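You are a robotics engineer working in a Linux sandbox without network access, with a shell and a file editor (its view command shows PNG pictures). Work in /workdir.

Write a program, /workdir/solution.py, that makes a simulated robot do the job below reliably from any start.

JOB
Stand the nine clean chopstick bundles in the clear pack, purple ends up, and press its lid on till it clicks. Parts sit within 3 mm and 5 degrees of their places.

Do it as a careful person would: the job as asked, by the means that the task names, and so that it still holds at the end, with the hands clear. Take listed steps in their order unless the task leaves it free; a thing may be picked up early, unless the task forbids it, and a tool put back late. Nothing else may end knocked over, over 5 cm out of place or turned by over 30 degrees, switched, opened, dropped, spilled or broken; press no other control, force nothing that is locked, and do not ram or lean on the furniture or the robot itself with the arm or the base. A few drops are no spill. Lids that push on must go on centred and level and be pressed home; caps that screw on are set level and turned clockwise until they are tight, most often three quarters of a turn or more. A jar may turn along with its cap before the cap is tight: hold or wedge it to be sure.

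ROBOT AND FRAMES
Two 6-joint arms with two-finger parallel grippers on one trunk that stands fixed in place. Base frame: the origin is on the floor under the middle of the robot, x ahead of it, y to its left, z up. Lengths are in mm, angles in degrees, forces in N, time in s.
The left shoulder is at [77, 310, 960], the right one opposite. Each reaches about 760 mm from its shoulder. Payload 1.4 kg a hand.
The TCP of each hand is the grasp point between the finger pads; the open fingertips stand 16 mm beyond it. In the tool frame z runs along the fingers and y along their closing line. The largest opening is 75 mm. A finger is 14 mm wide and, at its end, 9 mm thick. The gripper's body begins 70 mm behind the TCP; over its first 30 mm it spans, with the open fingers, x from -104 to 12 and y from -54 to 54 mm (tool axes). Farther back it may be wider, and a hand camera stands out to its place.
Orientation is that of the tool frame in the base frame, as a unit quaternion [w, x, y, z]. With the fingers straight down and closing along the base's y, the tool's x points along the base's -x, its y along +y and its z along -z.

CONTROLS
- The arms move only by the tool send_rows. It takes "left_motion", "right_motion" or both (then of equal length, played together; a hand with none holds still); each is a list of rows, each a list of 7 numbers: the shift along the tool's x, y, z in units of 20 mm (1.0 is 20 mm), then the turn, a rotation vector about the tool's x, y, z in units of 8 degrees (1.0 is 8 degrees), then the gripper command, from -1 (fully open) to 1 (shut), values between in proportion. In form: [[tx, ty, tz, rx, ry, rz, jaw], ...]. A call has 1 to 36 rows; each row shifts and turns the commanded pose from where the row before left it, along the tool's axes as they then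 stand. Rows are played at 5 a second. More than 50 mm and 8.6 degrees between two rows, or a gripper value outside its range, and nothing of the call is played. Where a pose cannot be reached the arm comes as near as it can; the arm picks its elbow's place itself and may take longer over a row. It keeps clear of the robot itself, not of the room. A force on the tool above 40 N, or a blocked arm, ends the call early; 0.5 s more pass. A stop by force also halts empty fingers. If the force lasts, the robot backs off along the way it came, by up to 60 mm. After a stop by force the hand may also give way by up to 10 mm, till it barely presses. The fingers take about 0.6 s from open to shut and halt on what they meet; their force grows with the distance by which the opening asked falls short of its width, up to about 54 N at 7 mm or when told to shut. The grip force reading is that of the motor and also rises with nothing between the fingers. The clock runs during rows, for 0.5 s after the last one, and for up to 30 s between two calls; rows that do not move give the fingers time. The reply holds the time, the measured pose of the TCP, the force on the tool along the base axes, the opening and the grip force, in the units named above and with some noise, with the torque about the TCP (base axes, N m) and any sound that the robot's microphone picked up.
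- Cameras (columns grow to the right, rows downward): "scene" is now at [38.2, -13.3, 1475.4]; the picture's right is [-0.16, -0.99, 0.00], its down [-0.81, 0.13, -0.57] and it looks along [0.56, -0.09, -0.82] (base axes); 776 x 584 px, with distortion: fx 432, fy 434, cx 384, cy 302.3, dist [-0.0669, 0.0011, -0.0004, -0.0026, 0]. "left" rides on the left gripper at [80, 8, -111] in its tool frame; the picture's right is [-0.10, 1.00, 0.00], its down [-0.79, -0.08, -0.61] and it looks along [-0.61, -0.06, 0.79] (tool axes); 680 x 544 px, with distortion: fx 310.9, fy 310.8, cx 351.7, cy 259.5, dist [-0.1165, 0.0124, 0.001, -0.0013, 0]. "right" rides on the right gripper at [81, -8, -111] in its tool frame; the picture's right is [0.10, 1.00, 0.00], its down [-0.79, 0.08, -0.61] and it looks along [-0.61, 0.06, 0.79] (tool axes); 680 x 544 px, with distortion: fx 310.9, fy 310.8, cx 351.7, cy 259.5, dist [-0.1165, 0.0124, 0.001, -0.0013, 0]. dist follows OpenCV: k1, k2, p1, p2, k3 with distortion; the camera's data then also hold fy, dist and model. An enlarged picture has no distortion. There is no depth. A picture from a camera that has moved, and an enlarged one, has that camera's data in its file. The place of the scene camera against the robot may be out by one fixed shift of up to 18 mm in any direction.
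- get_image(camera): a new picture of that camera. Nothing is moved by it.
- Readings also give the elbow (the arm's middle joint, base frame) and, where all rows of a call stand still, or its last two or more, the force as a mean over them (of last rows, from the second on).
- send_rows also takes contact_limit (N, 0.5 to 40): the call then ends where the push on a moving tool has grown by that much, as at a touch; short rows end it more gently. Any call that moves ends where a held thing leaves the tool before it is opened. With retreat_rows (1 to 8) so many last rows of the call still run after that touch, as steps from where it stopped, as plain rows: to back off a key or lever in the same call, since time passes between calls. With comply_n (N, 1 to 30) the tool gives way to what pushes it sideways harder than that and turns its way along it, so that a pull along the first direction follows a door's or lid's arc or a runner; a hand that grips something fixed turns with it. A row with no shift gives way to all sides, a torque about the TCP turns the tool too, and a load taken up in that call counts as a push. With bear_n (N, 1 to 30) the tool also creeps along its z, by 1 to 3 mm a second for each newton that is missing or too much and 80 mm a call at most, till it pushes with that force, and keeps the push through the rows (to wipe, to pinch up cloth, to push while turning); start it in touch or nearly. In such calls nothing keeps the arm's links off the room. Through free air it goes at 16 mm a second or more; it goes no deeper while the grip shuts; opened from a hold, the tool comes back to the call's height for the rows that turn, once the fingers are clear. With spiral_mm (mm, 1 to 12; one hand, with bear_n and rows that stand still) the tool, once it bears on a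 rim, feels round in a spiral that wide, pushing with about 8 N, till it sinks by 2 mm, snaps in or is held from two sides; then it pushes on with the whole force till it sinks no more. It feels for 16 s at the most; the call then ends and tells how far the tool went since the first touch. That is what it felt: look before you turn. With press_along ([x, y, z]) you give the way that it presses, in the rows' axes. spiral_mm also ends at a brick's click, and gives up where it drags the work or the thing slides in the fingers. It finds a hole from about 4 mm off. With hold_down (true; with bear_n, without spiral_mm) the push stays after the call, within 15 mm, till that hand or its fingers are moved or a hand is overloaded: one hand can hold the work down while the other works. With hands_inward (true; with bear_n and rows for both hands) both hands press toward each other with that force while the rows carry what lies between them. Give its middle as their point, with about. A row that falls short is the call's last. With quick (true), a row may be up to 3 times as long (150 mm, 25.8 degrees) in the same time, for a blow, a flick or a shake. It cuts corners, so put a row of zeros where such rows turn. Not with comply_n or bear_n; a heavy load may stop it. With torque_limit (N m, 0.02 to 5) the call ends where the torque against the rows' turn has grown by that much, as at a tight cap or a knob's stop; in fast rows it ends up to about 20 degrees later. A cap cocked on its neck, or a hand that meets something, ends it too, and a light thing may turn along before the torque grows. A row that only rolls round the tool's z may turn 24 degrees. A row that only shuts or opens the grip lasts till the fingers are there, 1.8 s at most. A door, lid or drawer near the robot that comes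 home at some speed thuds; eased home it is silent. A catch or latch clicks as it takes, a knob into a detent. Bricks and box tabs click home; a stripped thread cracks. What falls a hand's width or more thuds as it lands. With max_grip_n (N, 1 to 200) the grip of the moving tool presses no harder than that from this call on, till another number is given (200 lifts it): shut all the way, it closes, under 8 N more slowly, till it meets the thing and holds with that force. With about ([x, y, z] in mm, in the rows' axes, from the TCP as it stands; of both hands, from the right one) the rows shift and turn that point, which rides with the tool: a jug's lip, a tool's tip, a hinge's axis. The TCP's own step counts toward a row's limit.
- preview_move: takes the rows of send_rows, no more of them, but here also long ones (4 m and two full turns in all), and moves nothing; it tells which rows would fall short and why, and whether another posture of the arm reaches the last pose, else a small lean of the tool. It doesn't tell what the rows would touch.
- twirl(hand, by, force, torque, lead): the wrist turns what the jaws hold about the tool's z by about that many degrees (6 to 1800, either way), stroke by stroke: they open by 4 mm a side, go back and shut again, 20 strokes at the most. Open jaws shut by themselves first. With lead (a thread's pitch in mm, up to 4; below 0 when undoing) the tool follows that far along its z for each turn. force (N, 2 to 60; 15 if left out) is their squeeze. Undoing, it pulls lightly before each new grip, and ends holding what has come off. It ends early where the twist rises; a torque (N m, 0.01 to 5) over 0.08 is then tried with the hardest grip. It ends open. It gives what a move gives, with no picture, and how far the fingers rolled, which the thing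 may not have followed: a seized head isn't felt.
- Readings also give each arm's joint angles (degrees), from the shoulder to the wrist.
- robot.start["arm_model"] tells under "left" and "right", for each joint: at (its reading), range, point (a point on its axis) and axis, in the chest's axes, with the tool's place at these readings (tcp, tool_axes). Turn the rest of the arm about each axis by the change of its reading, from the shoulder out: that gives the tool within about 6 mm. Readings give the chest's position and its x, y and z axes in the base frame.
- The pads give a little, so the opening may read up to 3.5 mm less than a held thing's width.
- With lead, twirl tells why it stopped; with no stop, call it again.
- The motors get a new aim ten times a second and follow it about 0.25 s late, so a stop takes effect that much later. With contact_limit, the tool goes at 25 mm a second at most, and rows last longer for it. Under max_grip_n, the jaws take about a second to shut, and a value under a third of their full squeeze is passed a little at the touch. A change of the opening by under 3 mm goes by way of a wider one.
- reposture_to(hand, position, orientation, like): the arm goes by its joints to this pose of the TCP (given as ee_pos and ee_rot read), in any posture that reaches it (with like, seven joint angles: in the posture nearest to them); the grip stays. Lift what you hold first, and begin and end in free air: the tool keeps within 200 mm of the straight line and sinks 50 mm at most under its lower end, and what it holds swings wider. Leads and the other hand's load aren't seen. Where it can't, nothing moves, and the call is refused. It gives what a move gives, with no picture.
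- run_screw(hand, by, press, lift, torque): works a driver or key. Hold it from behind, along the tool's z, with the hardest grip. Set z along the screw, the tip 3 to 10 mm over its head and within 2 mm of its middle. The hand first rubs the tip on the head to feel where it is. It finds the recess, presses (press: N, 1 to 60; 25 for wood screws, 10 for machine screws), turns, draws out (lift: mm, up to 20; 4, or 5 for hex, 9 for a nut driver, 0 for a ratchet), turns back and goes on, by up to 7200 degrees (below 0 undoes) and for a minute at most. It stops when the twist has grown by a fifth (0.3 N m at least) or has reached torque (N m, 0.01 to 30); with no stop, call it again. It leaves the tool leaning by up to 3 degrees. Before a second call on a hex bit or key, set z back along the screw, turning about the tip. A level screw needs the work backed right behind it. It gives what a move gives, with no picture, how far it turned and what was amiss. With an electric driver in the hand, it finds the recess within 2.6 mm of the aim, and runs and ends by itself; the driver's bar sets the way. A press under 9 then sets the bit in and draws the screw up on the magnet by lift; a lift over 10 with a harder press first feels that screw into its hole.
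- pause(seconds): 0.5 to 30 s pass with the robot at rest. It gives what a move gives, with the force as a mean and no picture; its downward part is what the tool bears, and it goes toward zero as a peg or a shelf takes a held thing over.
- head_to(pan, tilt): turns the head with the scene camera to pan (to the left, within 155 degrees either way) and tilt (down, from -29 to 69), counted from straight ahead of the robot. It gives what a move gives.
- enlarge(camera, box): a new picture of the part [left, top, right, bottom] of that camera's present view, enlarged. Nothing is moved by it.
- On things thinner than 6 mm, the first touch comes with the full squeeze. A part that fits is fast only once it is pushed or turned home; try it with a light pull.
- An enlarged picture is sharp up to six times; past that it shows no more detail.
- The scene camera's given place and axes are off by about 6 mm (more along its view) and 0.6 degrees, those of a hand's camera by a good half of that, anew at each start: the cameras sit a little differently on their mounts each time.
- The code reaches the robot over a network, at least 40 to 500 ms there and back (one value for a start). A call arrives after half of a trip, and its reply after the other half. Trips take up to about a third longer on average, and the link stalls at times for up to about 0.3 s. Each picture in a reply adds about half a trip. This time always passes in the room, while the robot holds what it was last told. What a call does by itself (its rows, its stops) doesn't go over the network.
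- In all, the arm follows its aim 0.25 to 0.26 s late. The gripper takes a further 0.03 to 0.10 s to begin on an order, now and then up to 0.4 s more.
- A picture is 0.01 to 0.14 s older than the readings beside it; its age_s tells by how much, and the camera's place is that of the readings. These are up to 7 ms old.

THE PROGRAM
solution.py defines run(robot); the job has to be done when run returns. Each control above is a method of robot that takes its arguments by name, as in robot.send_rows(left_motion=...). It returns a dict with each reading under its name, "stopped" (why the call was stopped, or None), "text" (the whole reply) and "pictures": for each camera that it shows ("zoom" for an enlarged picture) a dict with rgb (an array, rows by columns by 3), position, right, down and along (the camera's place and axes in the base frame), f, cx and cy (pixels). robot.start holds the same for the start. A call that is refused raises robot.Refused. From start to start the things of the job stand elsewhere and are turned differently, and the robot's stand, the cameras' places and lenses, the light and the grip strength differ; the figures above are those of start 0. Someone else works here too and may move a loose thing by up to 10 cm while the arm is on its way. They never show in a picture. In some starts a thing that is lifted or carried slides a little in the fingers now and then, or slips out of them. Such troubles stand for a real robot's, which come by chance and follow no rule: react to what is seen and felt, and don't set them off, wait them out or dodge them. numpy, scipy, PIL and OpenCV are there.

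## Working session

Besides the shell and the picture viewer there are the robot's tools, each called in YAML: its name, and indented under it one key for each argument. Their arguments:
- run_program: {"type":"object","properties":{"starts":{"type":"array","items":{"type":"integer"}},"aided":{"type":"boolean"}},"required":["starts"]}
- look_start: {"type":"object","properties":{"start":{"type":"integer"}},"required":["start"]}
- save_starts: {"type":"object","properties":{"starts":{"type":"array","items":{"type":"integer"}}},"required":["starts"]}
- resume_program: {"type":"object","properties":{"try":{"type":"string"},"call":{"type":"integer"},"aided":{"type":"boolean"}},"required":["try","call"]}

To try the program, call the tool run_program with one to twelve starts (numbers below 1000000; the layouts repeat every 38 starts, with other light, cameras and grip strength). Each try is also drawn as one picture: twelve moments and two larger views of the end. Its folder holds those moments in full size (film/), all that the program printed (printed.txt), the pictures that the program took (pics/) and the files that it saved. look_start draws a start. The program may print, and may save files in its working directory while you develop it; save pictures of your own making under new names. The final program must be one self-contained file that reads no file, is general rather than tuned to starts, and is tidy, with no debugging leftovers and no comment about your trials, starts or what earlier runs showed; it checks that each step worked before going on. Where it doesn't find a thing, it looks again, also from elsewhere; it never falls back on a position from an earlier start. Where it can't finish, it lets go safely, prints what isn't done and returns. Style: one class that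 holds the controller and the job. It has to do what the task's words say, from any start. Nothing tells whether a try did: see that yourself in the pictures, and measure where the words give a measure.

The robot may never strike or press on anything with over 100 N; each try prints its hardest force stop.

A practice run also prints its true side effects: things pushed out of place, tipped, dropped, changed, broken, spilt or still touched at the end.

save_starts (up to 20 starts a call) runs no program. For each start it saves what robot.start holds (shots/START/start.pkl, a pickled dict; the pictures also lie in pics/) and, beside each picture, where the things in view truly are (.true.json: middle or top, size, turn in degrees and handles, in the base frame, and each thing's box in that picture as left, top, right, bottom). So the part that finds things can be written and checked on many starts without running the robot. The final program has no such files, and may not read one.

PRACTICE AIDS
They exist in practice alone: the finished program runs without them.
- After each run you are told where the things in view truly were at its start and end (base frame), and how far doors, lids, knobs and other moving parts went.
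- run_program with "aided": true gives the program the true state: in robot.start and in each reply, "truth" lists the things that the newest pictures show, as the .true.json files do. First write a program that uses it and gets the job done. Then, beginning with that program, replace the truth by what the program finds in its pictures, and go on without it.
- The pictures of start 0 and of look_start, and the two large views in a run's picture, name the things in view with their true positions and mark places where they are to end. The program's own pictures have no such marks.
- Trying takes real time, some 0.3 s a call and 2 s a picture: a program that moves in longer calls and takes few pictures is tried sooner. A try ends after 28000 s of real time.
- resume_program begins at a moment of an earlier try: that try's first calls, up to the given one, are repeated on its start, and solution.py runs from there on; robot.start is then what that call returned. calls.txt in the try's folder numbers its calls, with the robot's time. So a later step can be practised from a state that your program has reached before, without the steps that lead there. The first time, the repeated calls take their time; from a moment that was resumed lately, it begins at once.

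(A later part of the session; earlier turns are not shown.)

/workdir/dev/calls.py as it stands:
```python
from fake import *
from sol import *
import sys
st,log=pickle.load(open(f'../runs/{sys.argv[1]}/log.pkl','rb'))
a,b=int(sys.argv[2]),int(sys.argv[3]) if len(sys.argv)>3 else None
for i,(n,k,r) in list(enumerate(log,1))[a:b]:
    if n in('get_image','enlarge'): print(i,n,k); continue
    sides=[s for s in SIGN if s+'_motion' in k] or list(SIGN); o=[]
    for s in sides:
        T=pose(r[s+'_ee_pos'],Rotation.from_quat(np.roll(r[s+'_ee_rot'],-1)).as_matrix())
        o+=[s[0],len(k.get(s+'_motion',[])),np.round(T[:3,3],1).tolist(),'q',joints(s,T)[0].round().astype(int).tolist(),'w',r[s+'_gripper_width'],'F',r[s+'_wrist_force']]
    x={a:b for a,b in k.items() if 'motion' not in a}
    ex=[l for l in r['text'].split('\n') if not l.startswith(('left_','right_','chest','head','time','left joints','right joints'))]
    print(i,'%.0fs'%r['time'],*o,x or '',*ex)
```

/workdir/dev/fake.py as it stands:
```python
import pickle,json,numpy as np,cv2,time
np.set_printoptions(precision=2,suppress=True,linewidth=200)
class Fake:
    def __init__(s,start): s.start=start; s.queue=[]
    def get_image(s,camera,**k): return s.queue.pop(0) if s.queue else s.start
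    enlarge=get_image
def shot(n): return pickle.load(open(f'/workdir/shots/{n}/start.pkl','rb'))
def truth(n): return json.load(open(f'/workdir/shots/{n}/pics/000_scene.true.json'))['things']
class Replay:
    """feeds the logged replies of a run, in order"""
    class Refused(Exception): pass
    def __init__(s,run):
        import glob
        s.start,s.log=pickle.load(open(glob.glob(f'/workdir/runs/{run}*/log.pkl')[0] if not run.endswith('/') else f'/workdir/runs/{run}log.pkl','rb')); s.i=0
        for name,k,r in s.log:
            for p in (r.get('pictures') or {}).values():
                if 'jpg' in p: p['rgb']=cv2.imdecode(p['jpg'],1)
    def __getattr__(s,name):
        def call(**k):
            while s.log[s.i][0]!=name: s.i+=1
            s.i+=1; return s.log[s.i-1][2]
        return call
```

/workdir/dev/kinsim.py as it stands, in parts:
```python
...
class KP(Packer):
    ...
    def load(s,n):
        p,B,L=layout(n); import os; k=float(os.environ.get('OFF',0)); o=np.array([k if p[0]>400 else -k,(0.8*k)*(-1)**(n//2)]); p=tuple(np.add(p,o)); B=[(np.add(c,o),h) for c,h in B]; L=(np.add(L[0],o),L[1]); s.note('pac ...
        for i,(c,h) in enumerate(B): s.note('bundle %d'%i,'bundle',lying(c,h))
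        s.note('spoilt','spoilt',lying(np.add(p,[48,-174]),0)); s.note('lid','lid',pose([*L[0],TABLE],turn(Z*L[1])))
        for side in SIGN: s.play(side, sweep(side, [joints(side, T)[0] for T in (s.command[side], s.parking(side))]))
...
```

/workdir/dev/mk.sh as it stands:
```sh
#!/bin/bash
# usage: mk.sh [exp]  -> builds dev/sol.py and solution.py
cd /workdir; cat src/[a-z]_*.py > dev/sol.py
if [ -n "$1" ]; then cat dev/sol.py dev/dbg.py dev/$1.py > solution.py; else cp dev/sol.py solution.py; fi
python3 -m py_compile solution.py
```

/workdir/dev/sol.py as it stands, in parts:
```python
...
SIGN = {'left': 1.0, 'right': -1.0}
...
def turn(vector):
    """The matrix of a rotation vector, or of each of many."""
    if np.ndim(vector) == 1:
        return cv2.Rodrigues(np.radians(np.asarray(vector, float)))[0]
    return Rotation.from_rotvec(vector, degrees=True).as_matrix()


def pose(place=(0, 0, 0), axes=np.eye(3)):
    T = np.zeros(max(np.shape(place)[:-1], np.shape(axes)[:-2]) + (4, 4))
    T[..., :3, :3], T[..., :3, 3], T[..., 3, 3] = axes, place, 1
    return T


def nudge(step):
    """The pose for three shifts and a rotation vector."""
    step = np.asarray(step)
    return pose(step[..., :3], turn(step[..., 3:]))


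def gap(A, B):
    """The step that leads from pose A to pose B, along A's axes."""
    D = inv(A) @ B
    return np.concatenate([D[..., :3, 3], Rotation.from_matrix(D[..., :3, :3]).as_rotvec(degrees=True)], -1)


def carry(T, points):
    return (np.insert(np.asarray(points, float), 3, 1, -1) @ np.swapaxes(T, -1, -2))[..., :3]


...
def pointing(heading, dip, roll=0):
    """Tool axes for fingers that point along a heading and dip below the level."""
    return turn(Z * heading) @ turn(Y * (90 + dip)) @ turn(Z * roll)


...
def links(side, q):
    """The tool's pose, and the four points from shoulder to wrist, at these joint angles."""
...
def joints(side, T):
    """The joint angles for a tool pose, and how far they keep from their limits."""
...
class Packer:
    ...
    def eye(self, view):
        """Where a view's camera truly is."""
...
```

```bash
cd /workdir/dev; ls ../runs | tail -12; for s in 251 252 254 255 257 258 259 261; do echo == $s; grep -n -i "setback\|done" ../runs/039_start$s/printed.txt | cut -c1-150; done
```

```text
036_start247
036_start249
037_start249
038_start249
039_start251
039_start252
039_start254
039_start255
039_start257
039_start258
039_start259
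039_start261
== 251
1:[37] Setback: the bundle is not where it was.
2:[245] Setback: the bundle does not stand in its cell.
3:[284] Setback: the bundle has slid in the fingers.
4:[330] Setback: the bundle is not seen in the hand.
5:[566] Setback: the bundle does not go into its cell.
6:[570] Setback: the right arm finds no free way.
7:[574] Setback: the right arm finds no free way.
8:[622] Setback: the bundle has slid in the fingers.
9:[657] Setback: the bundle is not seen in the hand.
10:[705] Setback: the bundle has slid in the fingers.
11:[810] Setback: a move was stopped in row 8 (right hand): the force on the tool passed its limit at 40 N (the readings are from after the stop); the
12:[814] Setback: the right arm finds no free way.
13:[818] Setback: the right arm finds no free way.
14:[829] Not done: 3 of nine bundles stand in the pack, and the lid is not home.
== 252
1:[42] Setback: the bundle has slid in the fingers.
2:[135] Setback: the bundle is not where it was.
3:[177] Setback: the bundle has slid in the fingers.
4:[263] Setback: the bundle does not stand in its cell.
5:[292] Setback: the bundle is not where it was.
6:[322] Setback: the bundle is not where it was.
7:[612] Setback: the bundle has slid in the fingers.
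8:[766] Done: nine bundles stand in the pack and the lid has clicked home.
== 254
1:[45] Setback: the bundle has slid in the fingers.
2:[53] Setback: the bundle has slid in the fingers.
3:[58] Setback: the left arm fell short.
4:[271] Setback: the bundle does not stand in its cell.
5:[408] Setback: the bundle is not where it was.
6:[438] Setback: the bundle is not where it was.
7:[585] Setback: the bundle has slid in the fingers.
8:[643] Setback: the bundle has slid in the fingers.
9:[788] Setback: the lid is not home.
10:[847] Setback: the lid is not home.
11:[906] Setback: the lid is not home.
12:[956] Done: nine bundles stand in the pack and the lid has clicked home.
== 255
1:[188] Setback: the bundle has slid in the fingers.
2:[222] Setback: the bundle does not stand in its cell.
3:[385] Setback: the bundle is not seen in the hand.
4:[593] Setback: the bundle does not go into its cell.
5:[743] Setback: the bundle does not go into its cell.
6:[903] Setback: the bundle does not go into its cell.
7:[940] Setback: a move was stopped in row 2 (right hand): the force on the tool passed its limit at 45 N (the readings are from after the stop); the 
8:[973] Setback: a move was stopped in row 1 (right hand): the force on the tool passed its limit at 46 N (the readings are from after the stop); the 
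9:[1005] Setback: a move was stopped in row 2 (right hand): the force on the tool passed its limit at 44 N (the readings are from after the stop); the
10:[1035] Setback: a move was stopped in row 2 (right hand): the arm was blocked (hand on something outside); the commanded pose is now the measured o
11:[1071] Setback: the right hand missed.
12:[1107] Setback: the right hand missed.
13:[1113] Not done: 3 of nine bundles stand in the pack, and the lid is not home.
== 257
1:[136] Setback: the bundle has slid in the fingers.
2:[212] Setback: the bundle has slid in the fingers.
3:[251] Setback: the bundle is not where it was.
4:[307] Setback: the right hand missed.
5:[368] Setback: the bundle has slid in the fingers.
6:[473] Setback: the bundle does not stand in its cell.
7:[502] Setback: the bundle is not where it was.
8:[532] Setback: the bundle is not where it was.
9:[585] Setback: the bundle slipped out of the fingers.
10:[673] Setback: the bundle has slid in the fingers.
11:[906] Done: nine bundles stand in the pack and the lid has clicked home.
== 258
1:[32] Setback: the bundle is not where it was.
2:[110] Setback: the bundle does not stand in its cell.
3:[139] Setback: the bundle is not where it was.
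4:[178] Setback: the left hand missed.
5:[215] Setback: a move was stopped in row 3 (left hand): the held thing left the tool; the commanded pose is now the measured one.
6:[253] Setback: the left hand missed.
7:[291] Setback: the left hand missed.
8:[328] Setback: the left hand missed.
9:[365] Setback: the left hand missed.
10:[429] Setback: the right hand missed.
11:[444] Setback: the right hand missed.
12:[457] Setback: the right hand missed.
13:[469] Not done: 0 of nine bundles stand in the pack, and the lid is not home.
== 259
1:[39] Setback: the bundle slipped out of the fingers.
2:[128] Setback: the bundle slipped out of the fingers.
3:[267] Setback: the bundle is not where it was.
4:[345] Setback: the bundle does not stand in its cell.
5:[417] Setback: the bundle slipped out of the fingers.
6:[585] Setback: the bundle is not seen in the hand.
7:[671] Setback: the bundle has slid in the fingers.
8:[857] Done: nine bundles stand in the pack and the lid has clicked home.
== 261
1:[134] Setback: the bundle has slid in the fingers.
2:[179] Setback: the bundle does not stand in its cell.
3:[208] Setback: the bundle is not where it was.
4:[461] Setback: the bundle does not go into its cell.
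5:[465] Setback: the left arm finds no free way.
6:[469] Setback: the left arm finds no free way.
7:[518] Setback: the bundle is not seen in the hand.
8:[733] Setback: the bundle is not seen in the hand.
9:[967] Setback: the bundle does not go into its cell.
10:[1201] Setback: the bundle does not go into its cell.
11:[1205] Setback: the left arm finds no free way.
12:[1209] Setback: the left arm finds no free way.
13:[1221] Not done: 2 of nine bundles stand in the pack, and the lid is not home.
```

```bash
cd /workdir/dev; export OMP_NUM_THREADS=1 OPENBLAS_NUM_THREADS=1; python3 calls.py 039_start254 815 848 | cut -c1-160; echo; python3 calls.py 039_start254 874 907 | cut -c1-200;  echo; python3 calls.py 039_start254 930 956 | cut -c1-200
```

```text
816 2266s r 18 [477.7, -105.0, 1064.9] q [23, 33, 43, 77, 13, -26] w 53.6 F [-1.4, -1.0, -0.2]  stops so far: 1
817 2268s r 1 [479.0, -105.6, 1059.7] q [23, 33, 44, 77, 13, -26] w 53.6 F [-0.2, 0.2, 1.1]  stops so far: 1
818 2269s r 1 [479.5, -105.9, 1054.0] q [23, 33, 45, 76, 13, -26] w 53.6 F [0.4, -0.7, 0.3]  stops so far: 1
819 2270s r 1 [480.9, -105.1, 1052.0] q [23, 33, 46, 75, 13, -26] w 53.6 F [1.9, 0.4, 0.9]  stops so far: 1
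820 2272s r 4 [479.0, -106.5, 1027.7] q [23, 30, 57, 67, 13, -26] w 53.6 F [1.4, -0.7, 0.7]  stops so far: 1
821 2273s r 2 [479.4, -105.9, 1023.8] q [23, 30, 59, 66, 13, -26] w 53.6 F [0.6, 1.0, 0.7]  stops so far: 1
822 2274s r 2 [479.1, -105.8, 1017.9] q [23, 29, 60, 65, 13, -26] w 53.6 F [0.8, 0.3, 1.3]  stops so far: 1
823 2276s r 2 [480.0, -105.6, 1016.8] q [23, 29, 62, 63, 13, -26] w 53.6 F [1.4, 0.6, 1.4]  stops so far: 1
824 2277s r 2 [479.8, -105.2, 1016.5] q [23, 28, 63, 62, 13, -26] w 53.6 F [0.2, 0.2, 2.5]  stops so far: 1
825 2278s r 2 [480.7, -104.3, 1016.0] q [23, 28, 64, 61, 13, -26] w 53.6 F [0.0, -0.4, 4.9]  stops so far: 1
826 2280s r 2 [480.8, -105.0, 1015.6] q [22, 27, 66, 60, 13, -26] w 53.6 F [1.2, 0.5, 4.7]  stops so far: 1
827 2281s r 2 [480.3, -103.8, 1015.4] q [23, 26, 67, 58, 13, -26] w 53.6 F [-0.1, 0.0, 5.8]  stops so far: 1
828 2282s r 2 [480.8, -103.5, 1015.1] q [23, 25, 69, 57, 14, -26] w 53.6 F [-0.6, -0.3, 7.0]  stops so far: 1
829 2284s r 2 [480.9, -102.8, 1014.5] q [23, 24, 70, 55, 14, -26] w 53.6 F [-1.2, -1.7, 8.7]  stops so far: 1
830 2285s r 2 [480.8, -103.0, 1014.2] q [22, 23, 72, 54, 14, -26] w 53.6 F [-0.2, -1.6, 9.1]  stops so far: 1
831 2286s r 2 [480.4, -102.7, 1014.1] q [22, 22, 74, 52, 14, -26] w 53.6 F [-1.7, -1.7, 9.8]  stops so far: 1
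832 2288s r 2 [480.6, -103.0, 1013.7] q [22, 22, 75, 50, 15, -26] w 53.6 F [-2.2, -2.1, 11.8]  stops so far: 1
833 2289s r 2 [480.1, -102.4, 1013.4] q [22, 21, 77, 49, 15, -26] w 53.6 F [-2.5, -2.4, 12.4]  stops so far: 1
834 2290s r 2 [480.1, -102.6, 1013.0] q [22, 20, 78, 47, 16, -26] w 53.5 F [-2.4, -2.3, 13.1]  stops so far: 1
835 2292s r 2 [480.1, -102.6, 1012.7] q [22, 19, 80, 45, 16, -26] w 53.5 F [-2.8, -3.0, 14.2]  stops so far: 1
836 2293s r 2 [480.2, -102.3, 1012.3] q [22, 18, 82, 44, 16, -26] w 53.5 F [-3.6, -2.3, 16.3]  stops so far: 1
837 2295s r 2 [480.5, -101.9, 1012.0] q [21, 18, 83, 43, 17, -26] w 53.5 F [-3.9, -2.4, 16.0]  stops so far: 1
838 2296s r 2 [480.9, -102.4, 1011.7] q [21, 17, 84, 41, 18, -26] w 53.5 F [-4.5, -4.0, 17.2]  stops so far: 1
839 2297s r 2 [480.8, -102.5, 1011.6] q [21, 16, 85, 40, 18, -26] w 53.4 F [-5.9, -2.3, 17.4]  stops so far: 1
840 2299s r 2 [495.3, -96.8, 1011.1] q [21, 16, 87, 34, 18, -26] w 53.2 F [-2.3, -0.2, 16.1]  stops so far: 1
841 2300s r 4 [496.5, -96.4, 1010.4] q [21, 15, 91, 29, 18, -26] w 53.3 F [-1.0, -0.3, 16.3]  stops so far: 1
842 2302s r 4 [495.5, -97.0, 1010.1] q [21, 13, 94, 26, 18, -26] w 53.5 F [1.5, 0.2, 15.4]  stops so far: 1
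843 2304s r 4 [498.7, -92.6, 1018.5] q [21, 12, 97, 20, 19, -25] w 53.4 F [-0.5, 0.5, -0.2]  stops so far: 2 stopped in row 4 (right hand): the arm was blocked 
844 2307s r 10 [474.3, -113.4, 1028.6] q [22, 29, 58, 69, 13, -26] w 53.4 F [-2.4, 0.7, -1.5]  stops so far: 2
845 2309s r 6 [474.8, -111.6, 1079.0] q [22, 40, 27, 89, 12, -26] w 53.4 F [0.1, -0.8, 0.0]  right hand out of reach, approached as far as the arm can: row 6 (r
846 2315s r 21 [257.5, -471.1, 1031.3] q [-40, -9, 100, 70, 1, -7] w 53.4 F [1.1, -0.8, 1.7]  stops so far: 2
847 enlarge {'camera': 'scene', 'box': [338, 169, 518, 304]}
848 2317s l 0 [255.9, 485.4, 1029.9] q [43, -7, 99, 69, -3, 10] w 3.9 F [-0.8, 0.5, -0.2] r 0 [257.4, -471.1, 1031.2] q [-40, -9, 100, 70, 1, -7] w 53.4 F [0.4,

875 2417s r 19 [476.1, -108.3, 1065.4] q [22, 33, 44, 77, 13, -26] w 53.6 F [0.0, 0.3, 0.6]  stops so far: 2
876 2418s r 1 [479.2, -105.4, 1060.2] q [23, 33, 44, 76, 13, -26] w 53.6 F [-1.9, 0.5, 0.1]  stops so far: 2
877 2420s r 1 [481.5, -104.7, 1053.2] q [23, 34, 45, 76, 13, -26] w 53.6 F [-1.6, -0.5, -0.5]  stops so far: 2
878 2421s r 1 [480.3, -105.4, 1050.2] q [23, 33, 46, 75, 13, -26] w 53.6 F [-2.0, -0.4, -1.3]  stops so far: 2
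879 2422s r 4 [479.0, -105.5, 1029.8] q [23, 30, 57, 68, 13, -26] w 53.6 F [2.7, -0.1, 1.0]  stops so far: 2
880 2424s r 1 [479.5, -105.8, 1027.6] q [23, 29, 58, 67, 13, -26] w 53.6 F [0.5, 0.4, -0.7]  stops so far: 2
881 2425s r 2 [480.1, -104.6, 1022.5] q [23, 29, 59, 65, 13, -26] w 53.6 F [1.4, -0.1, 0.7]  stops so far: 2
882 2426s r 2 [480.8, -105.8, 1017.9] q [22, 29, 61, 64, 13, -26] w 53.6 F [1.2, 1.4, 0.9]  stops so far: 2
883 2428s r 2 [480.6, -105.2, 1016.8] q [23, 28, 62, 63, 13, -26] w 53.6 F [1.4, 0.6, 1.6]  stops so far: 2
884 2429s r 2 [480.2, -104.9, 1016.6] q [23, 27, 65, 61, 13, -26] w 53.6 F [1.8, 0.7, 3.0]  stops so far: 2
885 2430s r 2 [480.4, -104.5, 1016.1] q [23, 27, 65, 60, 13, -26] w 53.6 F [0.9, -0.3, 3.6]  stops so far: 2
886 2432s r 2 [480.6, -104.2, 1015.9] q [22, 26, 67, 58, 13, -26] w 53.6 F [0.7, 0.7, 4.9]  stops so far: 2
887 2433s r 2 [480.4, -103.0, 1015.3] q [23, 25, 69, 56, 14, -26] w 53.6 F [-0.1, -0.6, 6.4]  stops so far: 2
888 2435s r 2 [480.9, -103.2, 1015.0] q [22, 24, 71, 55, 14, -26] w 53.6 F [-0.5, 0.0, 7.2]  stops so far: 2
889 2436s r 2 [481.3, -103.2, 1014.6] q [22, 24, 71, 54, 14, -26] w 53.6 F [-0.5, -0.6, 8.2]  stops so far: 2
890 2438s r 2 [481.1, -102.9, 1014.1] q [22, 23, 73, 52, 14, -26] w 53.6 F [-0.2, -0.2, 10.3]  stops so far: 2
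891 2439s r 2 [481.2, -103.0, 1013.6] q [22, 22, 75, 51, 15, -26] w 53.6 F [-1.8, -1.8, 10.9]  stops so far: 2
892 2440s r 2 [481.5, -103.4, 1013.2] q [22, 21, 76, 50, 15, -26] w 53.6 F [-2.0, -1.6, 12.3]  stops so far: 2
893 2442s r 2 [481.0, -103.0, 1013.1] q [22, 20, 78, 48, 16, -26] w 53.6 F [-2.2, -1.4, 13.3]  stops so far: 2
894 2443s r 2 [480.8, -102.8, 1012.9] q [22, 19, 79, 46, 16, -26] w 53.6 F [-2.6, -2.5, 13.4]  stops so far: 2
895 2444s r 2 [481.1, -103.0, 1012.1] q [21, 19, 80, 45, 17, -26] w 53.6 F [-3.8, -2.1, 15.4]  stops so far: 2
896 2446s r 2 [481.0, -103.5, 1011.8] q [21, 18, 82, 43, 17, -26] w 53.6 F [-3.9, -3.4, 15.2]  stops so far: 2
897 2447s r 2 [480.9, -103.5, 1011.6] q [21, 17, 84, 41, 17, -26] w 53.6 F [-4.5, -2.5, 16.9]  stops so far: 2
898 2448s r 2 [480.7, -103.2, 1011.7] q [21, 16, 85, 40, 18, -26] w 53.6 F [-4.2, -2.8, 17.2]  stops so far: 2
899 2450s r 2 [494.4, -97.0, 1011.1] q [21, 17, 86, 35, 18, -26] w 53.6 F [-1.7, -0.7, 13.9]  stops so far: 2
900 2451s r 4 [496.6, -96.6, 1010.8] q [21, 15, 90, 30, 18, -26] w 53.8 F [-1.1, 0.4, 15.2]  stops so far: 2
901 2453s r 4 [495.9, -97.5, 1010.5] q [21, 14, 93, 27, 18, -26] w 53.8 F [0.0, 0.9, 15.5]  stops so far: 2
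902 2455s r 4 [494.7, -99.9, 1009.9] q [21, 12, 96, 24, 18, -26] w 53.7 F [0.8, 0.8, 15.5]  heard: snap stops so far: 2
903 2459s r 16 [480.9, -105.5, 1035.1] q [22, 29, 57, 66, 13, -26] w 53.5 F [-0.9, -0.3, -0.3]  stops so far: 2
904 2461s r 6 [480.1, -105.6, 1090.0] q [22, 42, 22, 89, 13, -26] w 53.5 F [-0.9, -0.3, 0.1]  stops so far: 2
905 2466s r 20 [257.0, -475.8, 1030.5] q [-41, -8, 100, 70, 1, -8] w 53.5 F [0.7, -1.4, -0.3]  stops so far: 2
906 enlarge {'camera': 'scene', 'box': [338, 169, 518, 304]}
907 2468s l 0 [256.1, 483.1, 1032.3] q [43, -7, 99, 70, -3, 10] w 3.4 F [-0.3, 0.7, 0.0] r 0 [256.9, -475.8, 1030.4] q [-41, -8, 100, 70, 1, -8] w 53.5 F [0.4, -0.8, -0.2] {'hand': 'left', 'position':

931 2529s r 17 [257.9, -473.3, 1032.0] q [-41, -9, 100, 70, 1, -8] w 5.2 F [1.8, 0.0, 0.3]  stops so far: 2
932 enlarge {'camera': 'scene', 'box': [338, 164, 520, 302]}
933 2562s r 3 [256.8, -473.3, 1031.2] q [-41, -9, 101, 70, 1, -8] w 45.0 F [0.6, 0.8, -0.1]  stops so far: 2
934 2568s r 21 [480.4, -106.5, 1065.1] q [21, 38, 35, 83, 18, -36] w 45.0 F [-1.5, -0.9, -0.4]  stops so far: 2
935 2569s r 1 [481.1, -105.5, 1053.9] q [21, 38, 38, 82, 18, -36] w 45.0 F [1.2, 0.9, 1.6]  stops so far: 2
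936 2570s r 1 [480.6, -106.5, 1052.2] q [22, 37, 38, 82, 17, -36] w 45.0 F [0.7, 0.0, 0.3]  stops so far: 2
937 2571s r 1 [480.1, -107.0, 1056.7] q [22, 36, 39, 81, 18, -36] w 45.0 F [1.5, 0.7, 0.2]  stops so far: 2
938 2573s r 5 [480.2, -106.9, 1030.7] q [22, 32, 53, 72, 18, -36] w 45.0 F [1.2, 0.3, 0.9]  stops so far: 2
939 2575s r 1 [480.7, -106.1, 1027.3] q [22, 32, 54, 71, 18, -36] w 45.0 F [0.9, 0.1, 0.2]  stops so far: 2
940 2576s r 2 [481.1, -105.7, 1022.7] q [22, 32, 55, 70, 17, -36] w 45.0 F [1.6, 0.6, 0.9]  stops so far: 2
941 2577s r 2 [480.9, -106.3, 1017.1] q [22, 31, 57, 68, 18, -36] w 45.0 F [1.2, 0.0, 2.0]  stops so far: 2
942 2579s r 2 [481.1, -106.5, 1015.5] q [22, 30, 59, 67, 18, -36] w 45.0 F [-0.1, -0.1, 1.0]  stops so far: 2
943 2580s r 2 [480.9, -106.4, 1015.5] q [22, 30, 60, 66, 18, -36] w 44.9 F [1.1, -0.7, 2.0]  stops so far: 2
944 2581s r 2 [480.8, -105.7, 1015.0] q [22, 29, 61, 65, 18, -36] w 44.9 F [0.8, -1.0, 4.2]  stops so far: 2
945 2583s r 2 [480.6, -105.3, 1014.6] q [22, 28, 63, 63, 18, -36] w 44.9 F [0.2, -1.0, 5.6]  stops so far: 2
946 2584s r 2 [480.7, -105.0, 1014.5] q [21, 28, 64, 62, 18, -36] w 44.9 F [0.2, -0.9, 7.4]  stops so far: 2
947 2585s r 2 [480.8, -105.4, 1014.3] q [21, 27, 65, 61, 18, -36] w 44.9 F [-0.9, -2.2, 7.8]  stops so far: 2
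948 2587s r 2 [480.7, -105.2, 1014.2] q [21, 26, 67, 60, 19, -36] w 44.9 F [0.6, -2.3, 8.3]  stops so far: 2
949 2588s r 2 [481.1, -105.3, 1014.0] q [21, 26, 68, 58, 19, -36] w 44.9 F [-0.8, -2.5, 10.3]  stops so far: 2
950 2589s r 2 [481.1, -105.4, 1013.7] q [21, 25, 69, 57, 19, -36] w 44.9 F [-1.8, -2.6, 11.2]  stops so far: 2
951 2591s r 2 [481.3, -105.5, 1013.4] q [21, 24, 71, 56, 20, -36] w 44.9 F [-2.2, -3.1, 13.0]  stops so far: 2
952 2592s r 2 [481.6, -105.5, 1013.0] q [21, 23, 72, 54, 20, -36] w 44.9 F [-2.1, -2.2, 14.4]  stops so far: 2
953 2595s r 9 [480.3, -106.5, 1034.7] q [21, 31, 53, 71, 19, -36] w 44.9 F [-1.7, 0.0, -1.2]  stops so far: 2
954 2597s r 6 [476.8, -107.2, 1079.9] q [21, 40, 27, 89, 18, -36] w 44.9 F [-0.4, 0.1, -0.4]  right hand out of reach, approached as far as the arm can: row 6 (row 6: joint 4 at its end (1 is at the s
955 2602s r 21 [259.5, -473.7, 1029.7] q [-41, -8, 100, 70, 1, -8] w 44.9 F [0.4, 0.1, -0.2]  stops so far: 2
956 enlarge {'camera': 'scene', 'box': [338, 170, 517, 305]}
```

```bash
cd /workdir/dev; export OMP_NUM_THREADS=1 OPENBLAS_NUM_THREADS=1; cat press.py; for r in 032 036 039; do python3 press.py $r; done 2>&1 | cut -c1-200
```

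```text
import pickle,glob,numpy as np,sys
from sol import *
for d in sorted(sum([glob.glob('../runs/%s*'%a) for a in sys.argv[1:]],[])):
    try: st,log=pickle.load(open(d+'/log.pkl','rb'))
    except Exception: continue
    for i,(n,k,r) in enumerate(log):
        if r.get('heard') and 'pop' in str(r['heard']): print(d[-12:],i+1,'POP')
        if r.get('heard') and 'snap' in str(r['heard']):
            s='left' if 'left_motion' in k else 'right'
            def dip(r):
                R=Rotation.from_quat(np.roll(r[s+'_ee_rot'],-1)).as_matrix(); return round(np.degrees(np.arcsin(-R[2,2])))
            j=i
            while s+'_wrist_force' in log[j][2] and log[j][2][s+'_wrist_force'][2]>2.5: j-=1
            e=max(range(i,min(i+20,len(log))),key=lambda m:log[m][2].get(s+'_wrist_force',[0,0,0])[2])
            print(d[-12:],i+1,s,np.round(r[s+'_ee_pos']),'w',r[s+'_gripper_width'],'steps',i-j,e-i,'F',r[s+'_wrist_force'],log[e][2][s+'_wrist_force'],'dip',dip(log[j][2]),dip(r),dip(log[e][2]),'z',log[j][2][s+'_ee_pos'][2],r[s+'_ee_pos'][2],log[e][2][s+'_ee_pos'][2])
036_start228 531 right [ 444.  -56. 1006.] w 35.7 steps 16 0 F [-2.5, -1.6, 17.0] [-2.5, -1.6, 17.0] dip 62 48 48 z 1015.7 1006.1 1006.1
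036_start230 534 left [ 432.    4. 1017.] w 33.8 steps 16 1 F [-2.5, 1.4, 14.1] [-0.9, 2.2, 16.1] dip 55 41 40 z 1023.3 1016.9 1016.8
036_start231 568 right [ 480.   -4. 1016.] w 45.2 steps 21 1 F [-1.5, -0.7, 13.8] [-3.0, -1.6, 15.7] dip 48 29 28 z 1023.0 1016.5 1016.2
036_start232 478 left [ 438.   54. 1013.] w 35.6 steps 16 0 F [-1.9, 2.3, 18.5] [-1.9, 2.3, 18.5] dip 59 44 44 z 1017.7 1013.0 1013.0
036_start235 685 left [ 480.   54. 1018.] w 45.1 steps 16 2 F [-0.8, 0.5, 14.7] [-2.1, 0.3, 15.8] dip 51 37 35 z 1022.6 1018.2 1017.7
036_start237 559 left [ 479.   48. 1026.] w 45.0 steps 18 0 F [-1.8, 1.2, 15.1] [-1.8, 1.2, 15.1] dip 51 34 34 z 1029.2 1026.0 1026.0
036_start242 489 right [ 431. -152. 1019.] w 44.9 steps 13 0 F [-4.0, -3.9, 19.9] [-4.0, -3.9, 19.9] dip 62 51 51 z 1021.4 1018.7 1018.7
036_start243 521 right [ 434. -106. 1019.] w 35.6 steps 0 11 F [-0.5, 0.1, 1.3] [-3.5, -2.9, 16.4] dip 60 60 52 z 1019.1 1019.1 1016.6
036_start244 517 right [ 336.  -57. 1015.] w 34.1 steps 11 0 F [-3.3, -4.8, 19.6] [-3.3, -4.8, 19.6] dip 65 56 56 z 1018.9 1014.8 1014.8
036_start247 482 right [ 382.  -52. 1019.] w 33.8 steps 13 0 F [-3.6, -3.4, 18.8] [-3.6, -3.4, 18.8] dip 58 48 48 z 1022.4 1019.4 1019.4
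036_start249 544 right [ 478. -111. 1016.] w 54.9 steps 0 15 F [-1.2, -1.5, -0.4] [-3.3, -3.0, 14.4] dip 62 62 52 z 1015.6 1015.6 1011.3
039_start252 762 right [ 430. -102. 1023.] w 35.9 steps 13 0 F [-3.9, -2.6, 17.9] [-3.9, -2.6, 17.9] dip 57 46 46 z 1025.4 1022.8 1022.8
039_start254 902 right [ 495. -100. 1010.] w 53.7 steps 19 0 F [0.8, 0.8, 15.5] [0.8, 0.8, 15.5] dip 61 40 40 z 1016.8 1009.9 1009.9
039_start257 899 right [ 483. -102. 1019.] w 36.1 steps 13 3 F [-1.8, -2.0, 14.3] [-2.7, -1.1, 16.6] dip 52 41 38 z 1022.5 1019.4 1019.4
039_start259 853 right [ 439.   -7. 1010.] w 33.9 steps 17 0 F [-1.6, -1.1, 16.0] [-1.6, -1.1, 16.0] dip 54 40 40 z 1015.7 1010.1 1010.1
```

```bash
cd /workdir/dev; export OMP_NUM_THREADS=1 OPENBLAS_NUM_THREADS=1; cat dbg.py | head -80; cat exp_h.py; ls exp_*; cat calls.py
```

```text
import pickle, time
np.set_printoptions(precision=1, suppress=True, linewidth=200)
class Tap:
    """records every call"""
    def __init__(s, robot): s.robot=robot; s.start=robot.start; s.Refused=robot.Refused; s.n=0; s.log=[]; s.truth=robot.start.get('truth')
    def __getattr__(s, name):
        def call(**k):
            r=getattr(s.robot,name)(**k); s.n+=1; s.last=r
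            s.log.append((name,k,dict(r,pictures={c:dict({a:b for a,b in p.items() if a!='rgb'},jpg=cv2.imencode('.jpg',np.asarray(p['rgb']),[1,94])[1]) for c,p in (r.get('pictures') or {}).items()})))
            if r.get('truth'): s.truth=r['truth']
            return r
        return call
    def save(s):
        pickle.dump((s.start,s.log),open('log.pkl','wb'))
class Dbg(Packer):
    debug=[]; notes=[]; shots=0
    def say(self,*a): self.notes.append(' '.join([str(self.robot.n)]+[str(x) for x in a]))
    def flush(self): pickle.dump(self.snaps,open('snaps.pkl','wb')); open('notes.txt','w').write('\n'.join(self.notes)+'\n')
    def picture(self,camera,around=None):
        v=super().picture(camera,around); v['rgb']=np.asarray(list(self.robot.last['pictures'].values())[0]['rgb']); v['n']=self.robot.n; return v
    def measure(self,views,names,*a,**k):
        before={n:self.where(n) for n in names}
        r=super().measure(views,names,*a,**k)
        f=lambda d:' '.join('%s%d'%(k[:2],min(9,v*10)) for k,v in sorted(d.items()))
        if len(names)==1: self.say('measure',[v['camera'] for v in views],names[0],f(r[names[0]]),'moved',gap(before[names[0]],self.where(names[0])))
        else: self.say('measure',[v['camera'] for v in views],'|'.join(n[-2:].strip()+':'+''.join('%d'%min(9,v*10) for k,v in sorted(r[n].items())) for n in names))
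        for v in views: cv2.imwrite('o_%03d.jpg'%v['n'],self.overlay(v,names))
        return r
    def snap(self,tag):
        import copy
        self.snaps.append((tag,self.robot.n,copy.deepcopy({k:v for k,v in self.__dict__.items() if k not in('robot','whole','reply','snaps','recover')}),self.robot.truth))
    snaps=[]
    def check_slide(self,name,views):
        g=inv(self.held(name))[2,3]; c={s:self.purple_end(views,name,s) for s in range(-100,101,10) if abs(g-s)<120}
        far=max((s for s in c if abs(s)>15),key=c.get)
        self.say('slide',name,'grip %.0f at0 %.2f far %d %.2f'%(g,c.get(0,-9),far,c[far]))
        self.snap(('slide',name,[v['n'] for v in views]))
        super().check_slide(name,views)
    def look_around(self):
        v=super().look_around(); self.snap(('looked',[x['n'] for x in v],[x['eye'] for x in v])); return v
    def survey(self):
        super().survey(); self.snap(('surveyed',)); p=self.where('pack')[:3,3]
        for n in self.resting()+self.named('spoilt'):
            if self.things[n].get('stray') or self.things[n]['kind']=='spoilt': self.say('   ',n,self.things[n]['kind'],self.where(n)[:3,3]-p,'z',(self.where(n)[:3,2]*100).round())
        self.say('surveyed',len(self.named('bundle')),'+',len(self.named('standing')))
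    def overlay(self,view,names,file=None,k=2):
        im=cv2.resize(view['rgb'][...,::-1].copy(),None,fx=k,fy=k,interpolation=cv2.INTER_CUBIC)
        for s in self.sightings([view],names):
            for p in project(view,s['eye'],s['points']):
                cv2.circle(im,tuple(np.int32((p*k+(k-1)/2)*16).tolist()),36,(0,0,255) if s['is_line'] else (0,170,0),-1,cv2.LINE_AA,4)
        if file: cv2.imwrite(file,im)
        return im

import builtins, traceback, sys
def instrument(P):
    def show(*a):
        builtins.print('[%d]'%P.robot.n,*a); P.say('>>>',*a)
        e=sys.exc_info()[1]
        if e is not None and not isinstance(e,RuntimeError): builtins.print(traceback.format_exc())
    globals()['print']=show
def run(robot):
    t=Tap(robot); P=Dbg(t); instrument(P)
    try: P.work()
    finally: P.flush(); t.save()
exp_a.py
exp_b.py
exp_c.py
exp_cal.py
exp_d.py
exp_e.py
exp_f.py
exp_g.py
exp_h.py
exp_j.py
exp_k.py
exp_m.py
exp_n.py
exp_p.py
exp_q.py
from fake import *
from sol import *
import sys
st,log=pickle.load(open(f'../runs/{sys.argv[1]}/log.pkl','rb'))
a,b=int(sys.argv[2]),int(sys.argv[3]) if len(sys.argv)>3 else None
for i,(n,k,r) in list(enumerate(log,1))[a:b]:
    if n in('get_image','enlarge'): print(i,n,k); continue
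    sides=[s for s in SIGN if s+'_motion' in k] or list(SIGN); o=[]
    for s in sides:
        T=pose(r[s+'_ee_pos'],Rotation.from_quat(np.roll(r[s+'_ee_rot'],-1)).as_matrix())
        o+=[s[0],len(k.get(s+'_motion',[])),np.round(T[:3,3],1).tolist(),'q',joints(s,T)[0].round().astype(int).tolist(),'w',r[s+'_gripper_width'],'F',r[s+'_wrist_force']]
    x={a:b for a,b in k.items() if 'motion' not in a}
    ex=[l for l in r['text'].split('\n') if not l.startswith(('left_','right_','chest','head','time','left joints','right joints'))]
    print(i,'%.0fs'%r['time'],*o,x or '',*ex)
```

```bash
cd /workdir/dev; export OMP_NUM_THREADS=1 OPENBLAS_NUM_THREADS=1; ./mk.sh >/dev/null; cp plain_032.py ../solution.py; cat > stiff.py <<'E'
import pickle,glob,numpy as np,sys
from sol import *
np.set_printoptions(precision=2,suppress=True,linewidth=200)
def rd(r,s): return pose(r[s+'_ee_pos'],Rotation.from_quat(np.roll(r[s+'_ee_rot'],-1)).as_matrix())
def jac(s,q):
    T=links(s,q)[0]; J=[]
    for j in range(6):
        D=links(s,q+np.eye(6)[j]*.01)[0]
        J.append(np.r_[(D-T)[:3,3]/1000,Rotation.from_matrix(D[:3,:3]@T[:3,:3].T).as_rotvec()]/np.radians(.01))
    return np.array(J)
for d in sorted(sum([glob.glob('../runs/%s*'%a) for a in sys.argv[1:]],[])):
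    try: st,log=pickle.load(open(d+'/log.pkl','rb'))
    except Exception: continue
    cmd={s:rd(st,s) for s in SIGN}; A=[];B=[]
    for i,(n,k,r) in enumerate(log):
        if n=='reposture_to': cmd[k['hand']]=pose(k['position'],Rotation.from_quat(np.roll(k['orientation'],-1)).as_matrix())
        for s in SIGN:
            if s+'_motion' in k:
                for row in k[s+'_motion']: cmd[s]=cmd[s]@nudge(np.array(row[:6])*([20]*3+[8]*3))
                T=rd(r,s); q=joints(s,T)[0]; dq=joints(s,cmd[s])[0]-q
                if r['stopped'] and 'blocked' in r['stopped']: print(d[-12:],i+1,'blocked dq',dq,'gap',gap(T,cmd[s]))
                if r['stopped'] or 'out of reach' in r['text']: cmd[s]=T; continue
                if r[s+'_wrist_force'][2]>4 and i>len(log)-250 and r[s+'_gripper_width']>30:
                    tau=-jac(s,q)@np.r_[r[s+'_wrist_force'],r[s+'_wrist_torque']]
                    A.append(dq);B.append(tau); last=(dq,gap(T,cmd[s]),r[s+'_wrist_force'],r[s+'_wrist_torque'])
    A=np.array(A);B=np.array(B)
    if len(A)>6:
        print(d[-12:],len(A),'deg per Nm',(A*B).sum(0)/(B*B).sum(0),'slope',np.array([np.polyfit(B[:,j],A[:,j],1)[0] for j in range(6)]),'max dq',A[np.abs(A).argmax(0),range(6)], 'T',last[3])
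E
python3 stiff.py 036 039
```

```text
036_start228 16 deg per Nm [-0.17  0.65  0.77  4.29  4.79  8.06] slope [-0.03  0.87  0.71  5.86  5.07  6.17] max dq [-0.33  5.42  4.2   5.8  -5.13 -2.15] T [0.18, 0.36, 0.05]
036_start230 14 deg per Nm [0.05 0.68 0.71 4.16 5.14 6.19] slope [0.17 0.81 0.51 5.75 5.2  4.78] max dq [0.18 4.89 3.54 6.8  4.67 1.38] T [-0.1, 0.32, -0.07]
036_start231 510 blocked dq [ 0.56  4.87  3.3  14.27  4.43  1.93] gap [111.6  -22.11  -1.41   3.04  20.22  -8.47]
036_start231 570 blocked dq [-0.45  5.51  4.83 14.92 -4.75 -2.25] gap [131.46  37.18  -8.61  -4.69  23.17   8.01]
036_start231 37 deg per Nm [0.66 0.61 0.73 5.11 4.44 5.34] slope [0.7  0.74 0.81 5.78 4.4  5.27] max dq [ 0.57  5.03  4.46 12.52 -3.96 -1.81] T [0.29, 0.32, 0.09]
036_start232 15 deg per Nm [-0.29  0.71  0.65  4.74  4.53  8.94] slope [-0.    0.84  0.79  6.18  5.64  7.87] max dq [0.21 5.75 4.35 7.64 4.66 2.06] T [-0.18, 0.34, -0.07]
036_start235 19 deg per Nm [-0.03  0.64  0.69  5.17  4.37  5.39] slope [0.09 0.78 0.64 5.57 4.33 5.84] max dq [ 0.3   5.02  4.   10.18  4.1   1.68] T [-0.26, 0.36, -0.04]
036_start237 17 deg per Nm [0.37 0.67 0.67 4.45 5.25 5.65] slope [0.27 0.75 0.73 5.17 4.53 6.15] max dq [-0.33  4.87  3.99  9.67  4.52  1.67] T [-0.33, 0.36, -0.07]
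036_start238 579 blocked dq [ -2.75  14.17   4.35 -24.21  -1.39  -4.49] gap [ -7.13 -29.25 126.88   2.01  -5.61  -1.69]
036_start238 9 deg per Nm [0.88 0.78 0.74 5.3  5.72 4.76] slope [0.88 0.73 1.06 5.74 5.01 6.04] max dq [-2.83  6.08  3.21  8.49  4.61  1.98] T [-0.13, 0.05, -0.03]
036_start242 12 deg per Nm [0.76 0.58 0.8  1.94 4.46 4.19] slope [0.17 0.79 0.73 6.47 3.68 5.26] max dq [ 0.48  5.06  4.25  2.12 -4.23 -1.35] T [0.24, 0.47, 0.21]
036_start243 10 deg per Nm [ 0.96  0.63  0.93 -4.3   5.25  2.47] slope [0.04 0.87 0.66 2.03 4.95 5.2 ] max dq [ 0.57  4.37  3.71 -1.63 -3.36 -0.77] T [0.12, 0.37, 0.06]
036_start244 11 deg per Nm [0.24 0.66 0.77 0.21 4.71 7.49] slope [0.52 0.82 0.82 0.35 5.83 5.53] max dq [ 0.22  4.78  3.8   0.93 -2.92 -1.39] T [0.03, 0.42, 0.13]
036_start247 13 deg per Nm [0.24 0.61 0.79 1.55 4.54 6.73] slope [-0.07  0.8   0.72  3.74  4.17  5.89] max dq [ 0.34  4.78  4.17  2.21 -4.69 -1.71] T [0.05, 0.46, 0.1]
036_start249 11 deg per Nm [-0.19  0.62  0.78 -1.98  3.28  5.3 ] slope [ 0.09  0.86  0.78 -1.63  4.1   4.59] max dq [-0.15  4.21  3.36 -1.13 -2.93 -1.27] T [0.25, 0.34, 0.12]
039_start252 13 deg per Nm [-0.24  0.58  0.8   1.59  4.44  6.47] slope [0.07 0.91 0.65 4.1  5.56 6.34] max dq [-0.23  4.79  3.97  1.97 -4.85 -1.97] T [0.16, 0.42, 0.04]
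039_start254 784 blocked dq [-0.33  4.94  4.98 15.29 -5.61 -2.51] gap [123.22  35.16  -1.88  -5.62  24.14   4.9 ]
039_start254 843 blocked dq [-0.44  4.86  4.64 15.66 -5.27 -2.56] gap [121.29  34.52  -2.1   -5.82  23.91   5.08]
039_start254 61 deg per Nm [0.06 0.62 0.78 4.46 5.   6.05] slope [0.16 0.83 0.67 5.91 5.46 5.56] max dq [ 0.4   5.52  4.95 12.12 -4.94 -1.9 ] T [0.15, 0.34, 0.11]
039_start255 1035 blocked dq [ 1.76  6.57  6.28 17.31 -7.67  1.21] gap [ 59.96 140.95   5.79 -20.85  13.28  20.07]
039_start255 16 deg per Nm [0.51 0.76 0.77 4.77 6.01 4.43] slope [0.53 0.74 0.74 4.86 5.56 5.  ] max dq [  1.46   9.77   4.7    7.88 -12.83   1.48] T [0.18, -0.35, 0.05]
039_start257 16 deg per Nm [0.03 0.56 0.83 3.64 4.95 4.96] slope [0.11 0.87 0.75 6.58 5.15 6.11] max dq [ 0.22  4.42  4.41  6.85 -5.94 -1.15] T [0.19, 0.34, 0.05]
039_start259 16 deg per Nm [-0.06  0.64  0.82  4.87  4.53  6.04] slope [-0.02  0.88  0.73  5.68  4.94  5.86] max dq [-0.17  5.02  4.17  7.82 -4.88 -1.23] T [0.12, 0.32, 0.05]
```

```bash
cd /workdir/dev; export OMP_NUM_THREADS=1 OPENBLAS_NUM_THREADS=1; cat > pp.py <<'E'
from sol import *
np.set_printoptions(precision=1,suppress=True,linewidth=200)
YIELD=np.array([0.72]*3+[5.7]*3)
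def give(side,T,force):
    q=joints(side,T)[0]
    tips=carry(links(side,q+np.vstack([np.zeros(6),0.1*np.eye(6)]))[0],Z*16)
    return q,YIELD*((tips[1:]-tips[0])@force)/np.radians(0.1)/1000
for x in (335,385,435,485):
  for y in (-150,-100,-50,0,50):
    top=pose([x,y,740+126+132.5+10],turn(Z*90)); old=[];new=[]
    for side,heading,twist,dip in itertools.product(SIGN,(0,180),range(-40,41,10),range(35,91,5)):
        T=top@pose(axes=pointing(heading+twist,dip))@pose(Z*-16)
        m=joints(side,pose([Z*-40,Z*50])@T)[1].min()
        q,dq=give(side,T,-20*Z)
        if m>4: old.append((min(m,12)+dip-abs(twist)/3,side,twist,dip,q,dq))
        m=joints(side,np.array([pose(Z*45)@T,links(side,q+dq*1.25)[0]]))[1].min()
        if m>4: new.append((min(m,10)/3-np.abs(dq[3:]).max()-abs(twist)/8,side,twist,dip,q,dq))
    for l in (old,new):
        b=max(l,key=lambda c:c[0]); print(x,y,b[1:4],b[4].round(),b[5],end='   ')
    print()
E
python3 pp.py
```

```text
335 -150 ('right', -20, 70) [ 26.   2.  92.  71.  14. -42.] [ 0.   4.2  4.1  3.8 -1.6 -0. ]   335 -150 ('right', -10, 60) [ 20.  -2.  97.  68.  26. -56.] [ 0.   4.2  4.3  5.4 -5.  -0. ]   
335 -100 ('right', -20, 65) [ 32.   3.  92.  65.  15. -35.] [ 0.   4.6  4.4  6.2 -2.5 -0. ]   335 -100 ('right', 0, 60) [ 28.   5.  90.  69.  26. -58.] [ 0.   4.6  4.2  5.  -5.2 -0. ]   
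335 -50 ('right', -20, 65) [ 39.   9.  85.  64.  12. -28.] [ 0.   5.1  4.4  6.8 -2.  -0. ]   335 -50 ('right', 0, 60) [ 36.  10.  85.  66.  24. -50.] [ 0.   5.   4.4  6.2 -4.7 -0. ]   
335 0 ('left', 0, 60) [-42.  16.  77.  65. -22.  44.] [ 0.   5.5  4.5  7.1  4.2 -0. ]   335 0 ('left', 0, 60) [-42.  16.  77.  65. -22.  44.] [ 0.   5.5  4.5  7.1  4.2 -0. ]   
335 50 ('left', 20, 65) [-39.   9.  85.  64. -12.  28.] [ 0.   5.1  4.4  6.8  2.  -0. ]   335 50 ('left', 0, 60) [-36.  10.  85.  66. -24.  50.] [ 0.   5.   4.4  6.2  4.6 -0. ]   
385 -150 ('right', -30, 65) [ 21.   7.  87.  65.  15. -36.] [ 0.   4.9  4.4  6.1 -2.5 -0. ]   385 -150 ('right', -10, 60) [ 17.   9.  86.  70.  26. -59.] [ 0.   4.8  4.2  4.9 -5.2 -0. ]   
385 -100 ('right', -30, 65) [ 29.  12.  82.  64.  13. -29.] [ 0.   5.2  4.4  6.7 -2.1 -0. ]   385 -100 ('right', -10, 60) [ 25.  12.  82.  67.  24. -51.] [ 0.   5.2  4.4  6.1 -4.7 -0. ]   
385 -50 ('right', -10, 60) [ 32.  17.  76.  65.  22. -44.] [ 0.   5.6  4.5  7.1 -4.2 -0. ]   385 -50 ('right', 0, 55) [ 29.  18.  77.  67.  30. -56.] [ 0.   5.6  4.4  6.5 -6.5 -0. ]   
385 0 ('left', 20, 60) [-39.  21.  71.  61. -15.  27.] [-0.   6.1  4.7  8.9  2.8 -0. ]   385 0 ('left', 0, 55) [-35.  23.  69.  65. -28.  49.] [ 0.   6.   4.5  7.7  5.9 -0. ]   
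385 50 ('left', 10, 60) [-32.  17.  76.  65. -22.  44.] [ 0.   5.6  4.5  7.1  4.2 -0. ]   385 50 ('left', 0, 55) [-29.  18.  77.  67. -30.  56.] [ 0.   5.6  4.4  6.5  6.4 -0. ]   
435 -150 ('right', -30, 60) [ 17.  15.  80.  63.  20. -39.] [ 0.   5.5  4.5  7.6 -3.8 -0. ]   435 -150 ('right', -20, 60) [ 16.  17.  76.  68.  24. -50.] [ 0.   5.5  4.4  6.2 -4.7 -0. ]   
435 -100 ('right', -30, 60) [ 24.  18.  76.  61.  17. -32.] [ 0.   5.8  4.6  8.4 -3.2 -0. ]   435 -100 ('right', -10, 55) [ 20.  21.  72.  67.  30. -55.] [ 0.   5.8  4.4  6.7 -6.4 -0. ]   
435 -50 ('right', -30, 60) [ 30.  23.  69.  61.  14. -26.] [ 0.   6.2  4.7  9.  -2.7 -0. ]   435 -50 ('right', -10, 55) [ 27.  25.  67.  65.  27. -48.] [ 0.   6.2  4.6  7.9 -5.8 -0. ]   
435 0 ('left', 20, 55) [-34.  27.  65.  59. -20.  31.] [ 0.   6.6  4.9 10.4  4.  -0. ]   435 0 ('left', 0, 45) [-28.  28.  65.  61. -38.  53.] [ 0.   6.5  4.7  8.9  8.9 -0. ]   
435 50 ('left', 30, 60) [-30.  23.  69.  61. -14.  26.] [ 0.   6.2  4.7  9.   2.7 -0. ]   435 50 ('left', 10, 55) [-27.  25.  67.  65. -27.  48.] [ 0.   6.2  4.6  7.9  5.8 -0. ]   
485 -150 ('right', -30, 55) [ 13.  23.  71.  61.  25. -41.] [ 0.   6.2  4.7  8.9 -5.2 -0. ]   485 -150 ('right', -20, 50) [ 10.  24.  71.  63.  34. -53.] [ 0.   6.1  4.6  8.1 -7.6 -0. ]   
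485 -100 ('right', -30, 55) [ 20.  25.  67.  59.  22. -35.] [ 0.   6.4  4.8  9.9 -4.5 -0. ]   485 -100 ('right', -10, 45) [ 14.  28.  66.  64.  40. -57.] [ 0.   6.4  4.6  7.8 -9.4 -0. ]   
485 -50 ('right', -20, 50) [ 23.  29.  64.  58.  28. -39.] [ 0.   6.8  4.9 10.7 -6.  -0. ]   485 -50 ('right', -10, 45) [ 21.  31.  62.  60.  37. -50.] [ 0.   6.7  4.8  9.5 -8.6 -0. ]   
485 0 ('left', 20, 45) [-28.  29.  66.  48. -28.  32.] [ 0.   7.1  5.3 13.3  6.  -0. ]   485 0 ('left', 0, 35) [-22.  36.  58.  57. -49.  54.] [ 0.   7.   4.8  9.4 11.5 -0. ]   
485 50 ('left', 20, 50) [-23.  29.  64.  58. -28.  39.] [ 0.   6.8  4.9 10.7  6.  -0. ]   485 50 ('left', 10, 45) [-21.  31.  62.  60. -37.  50.] [ 0.   6.7  4.8  9.5  8.5 -0. ]   
```

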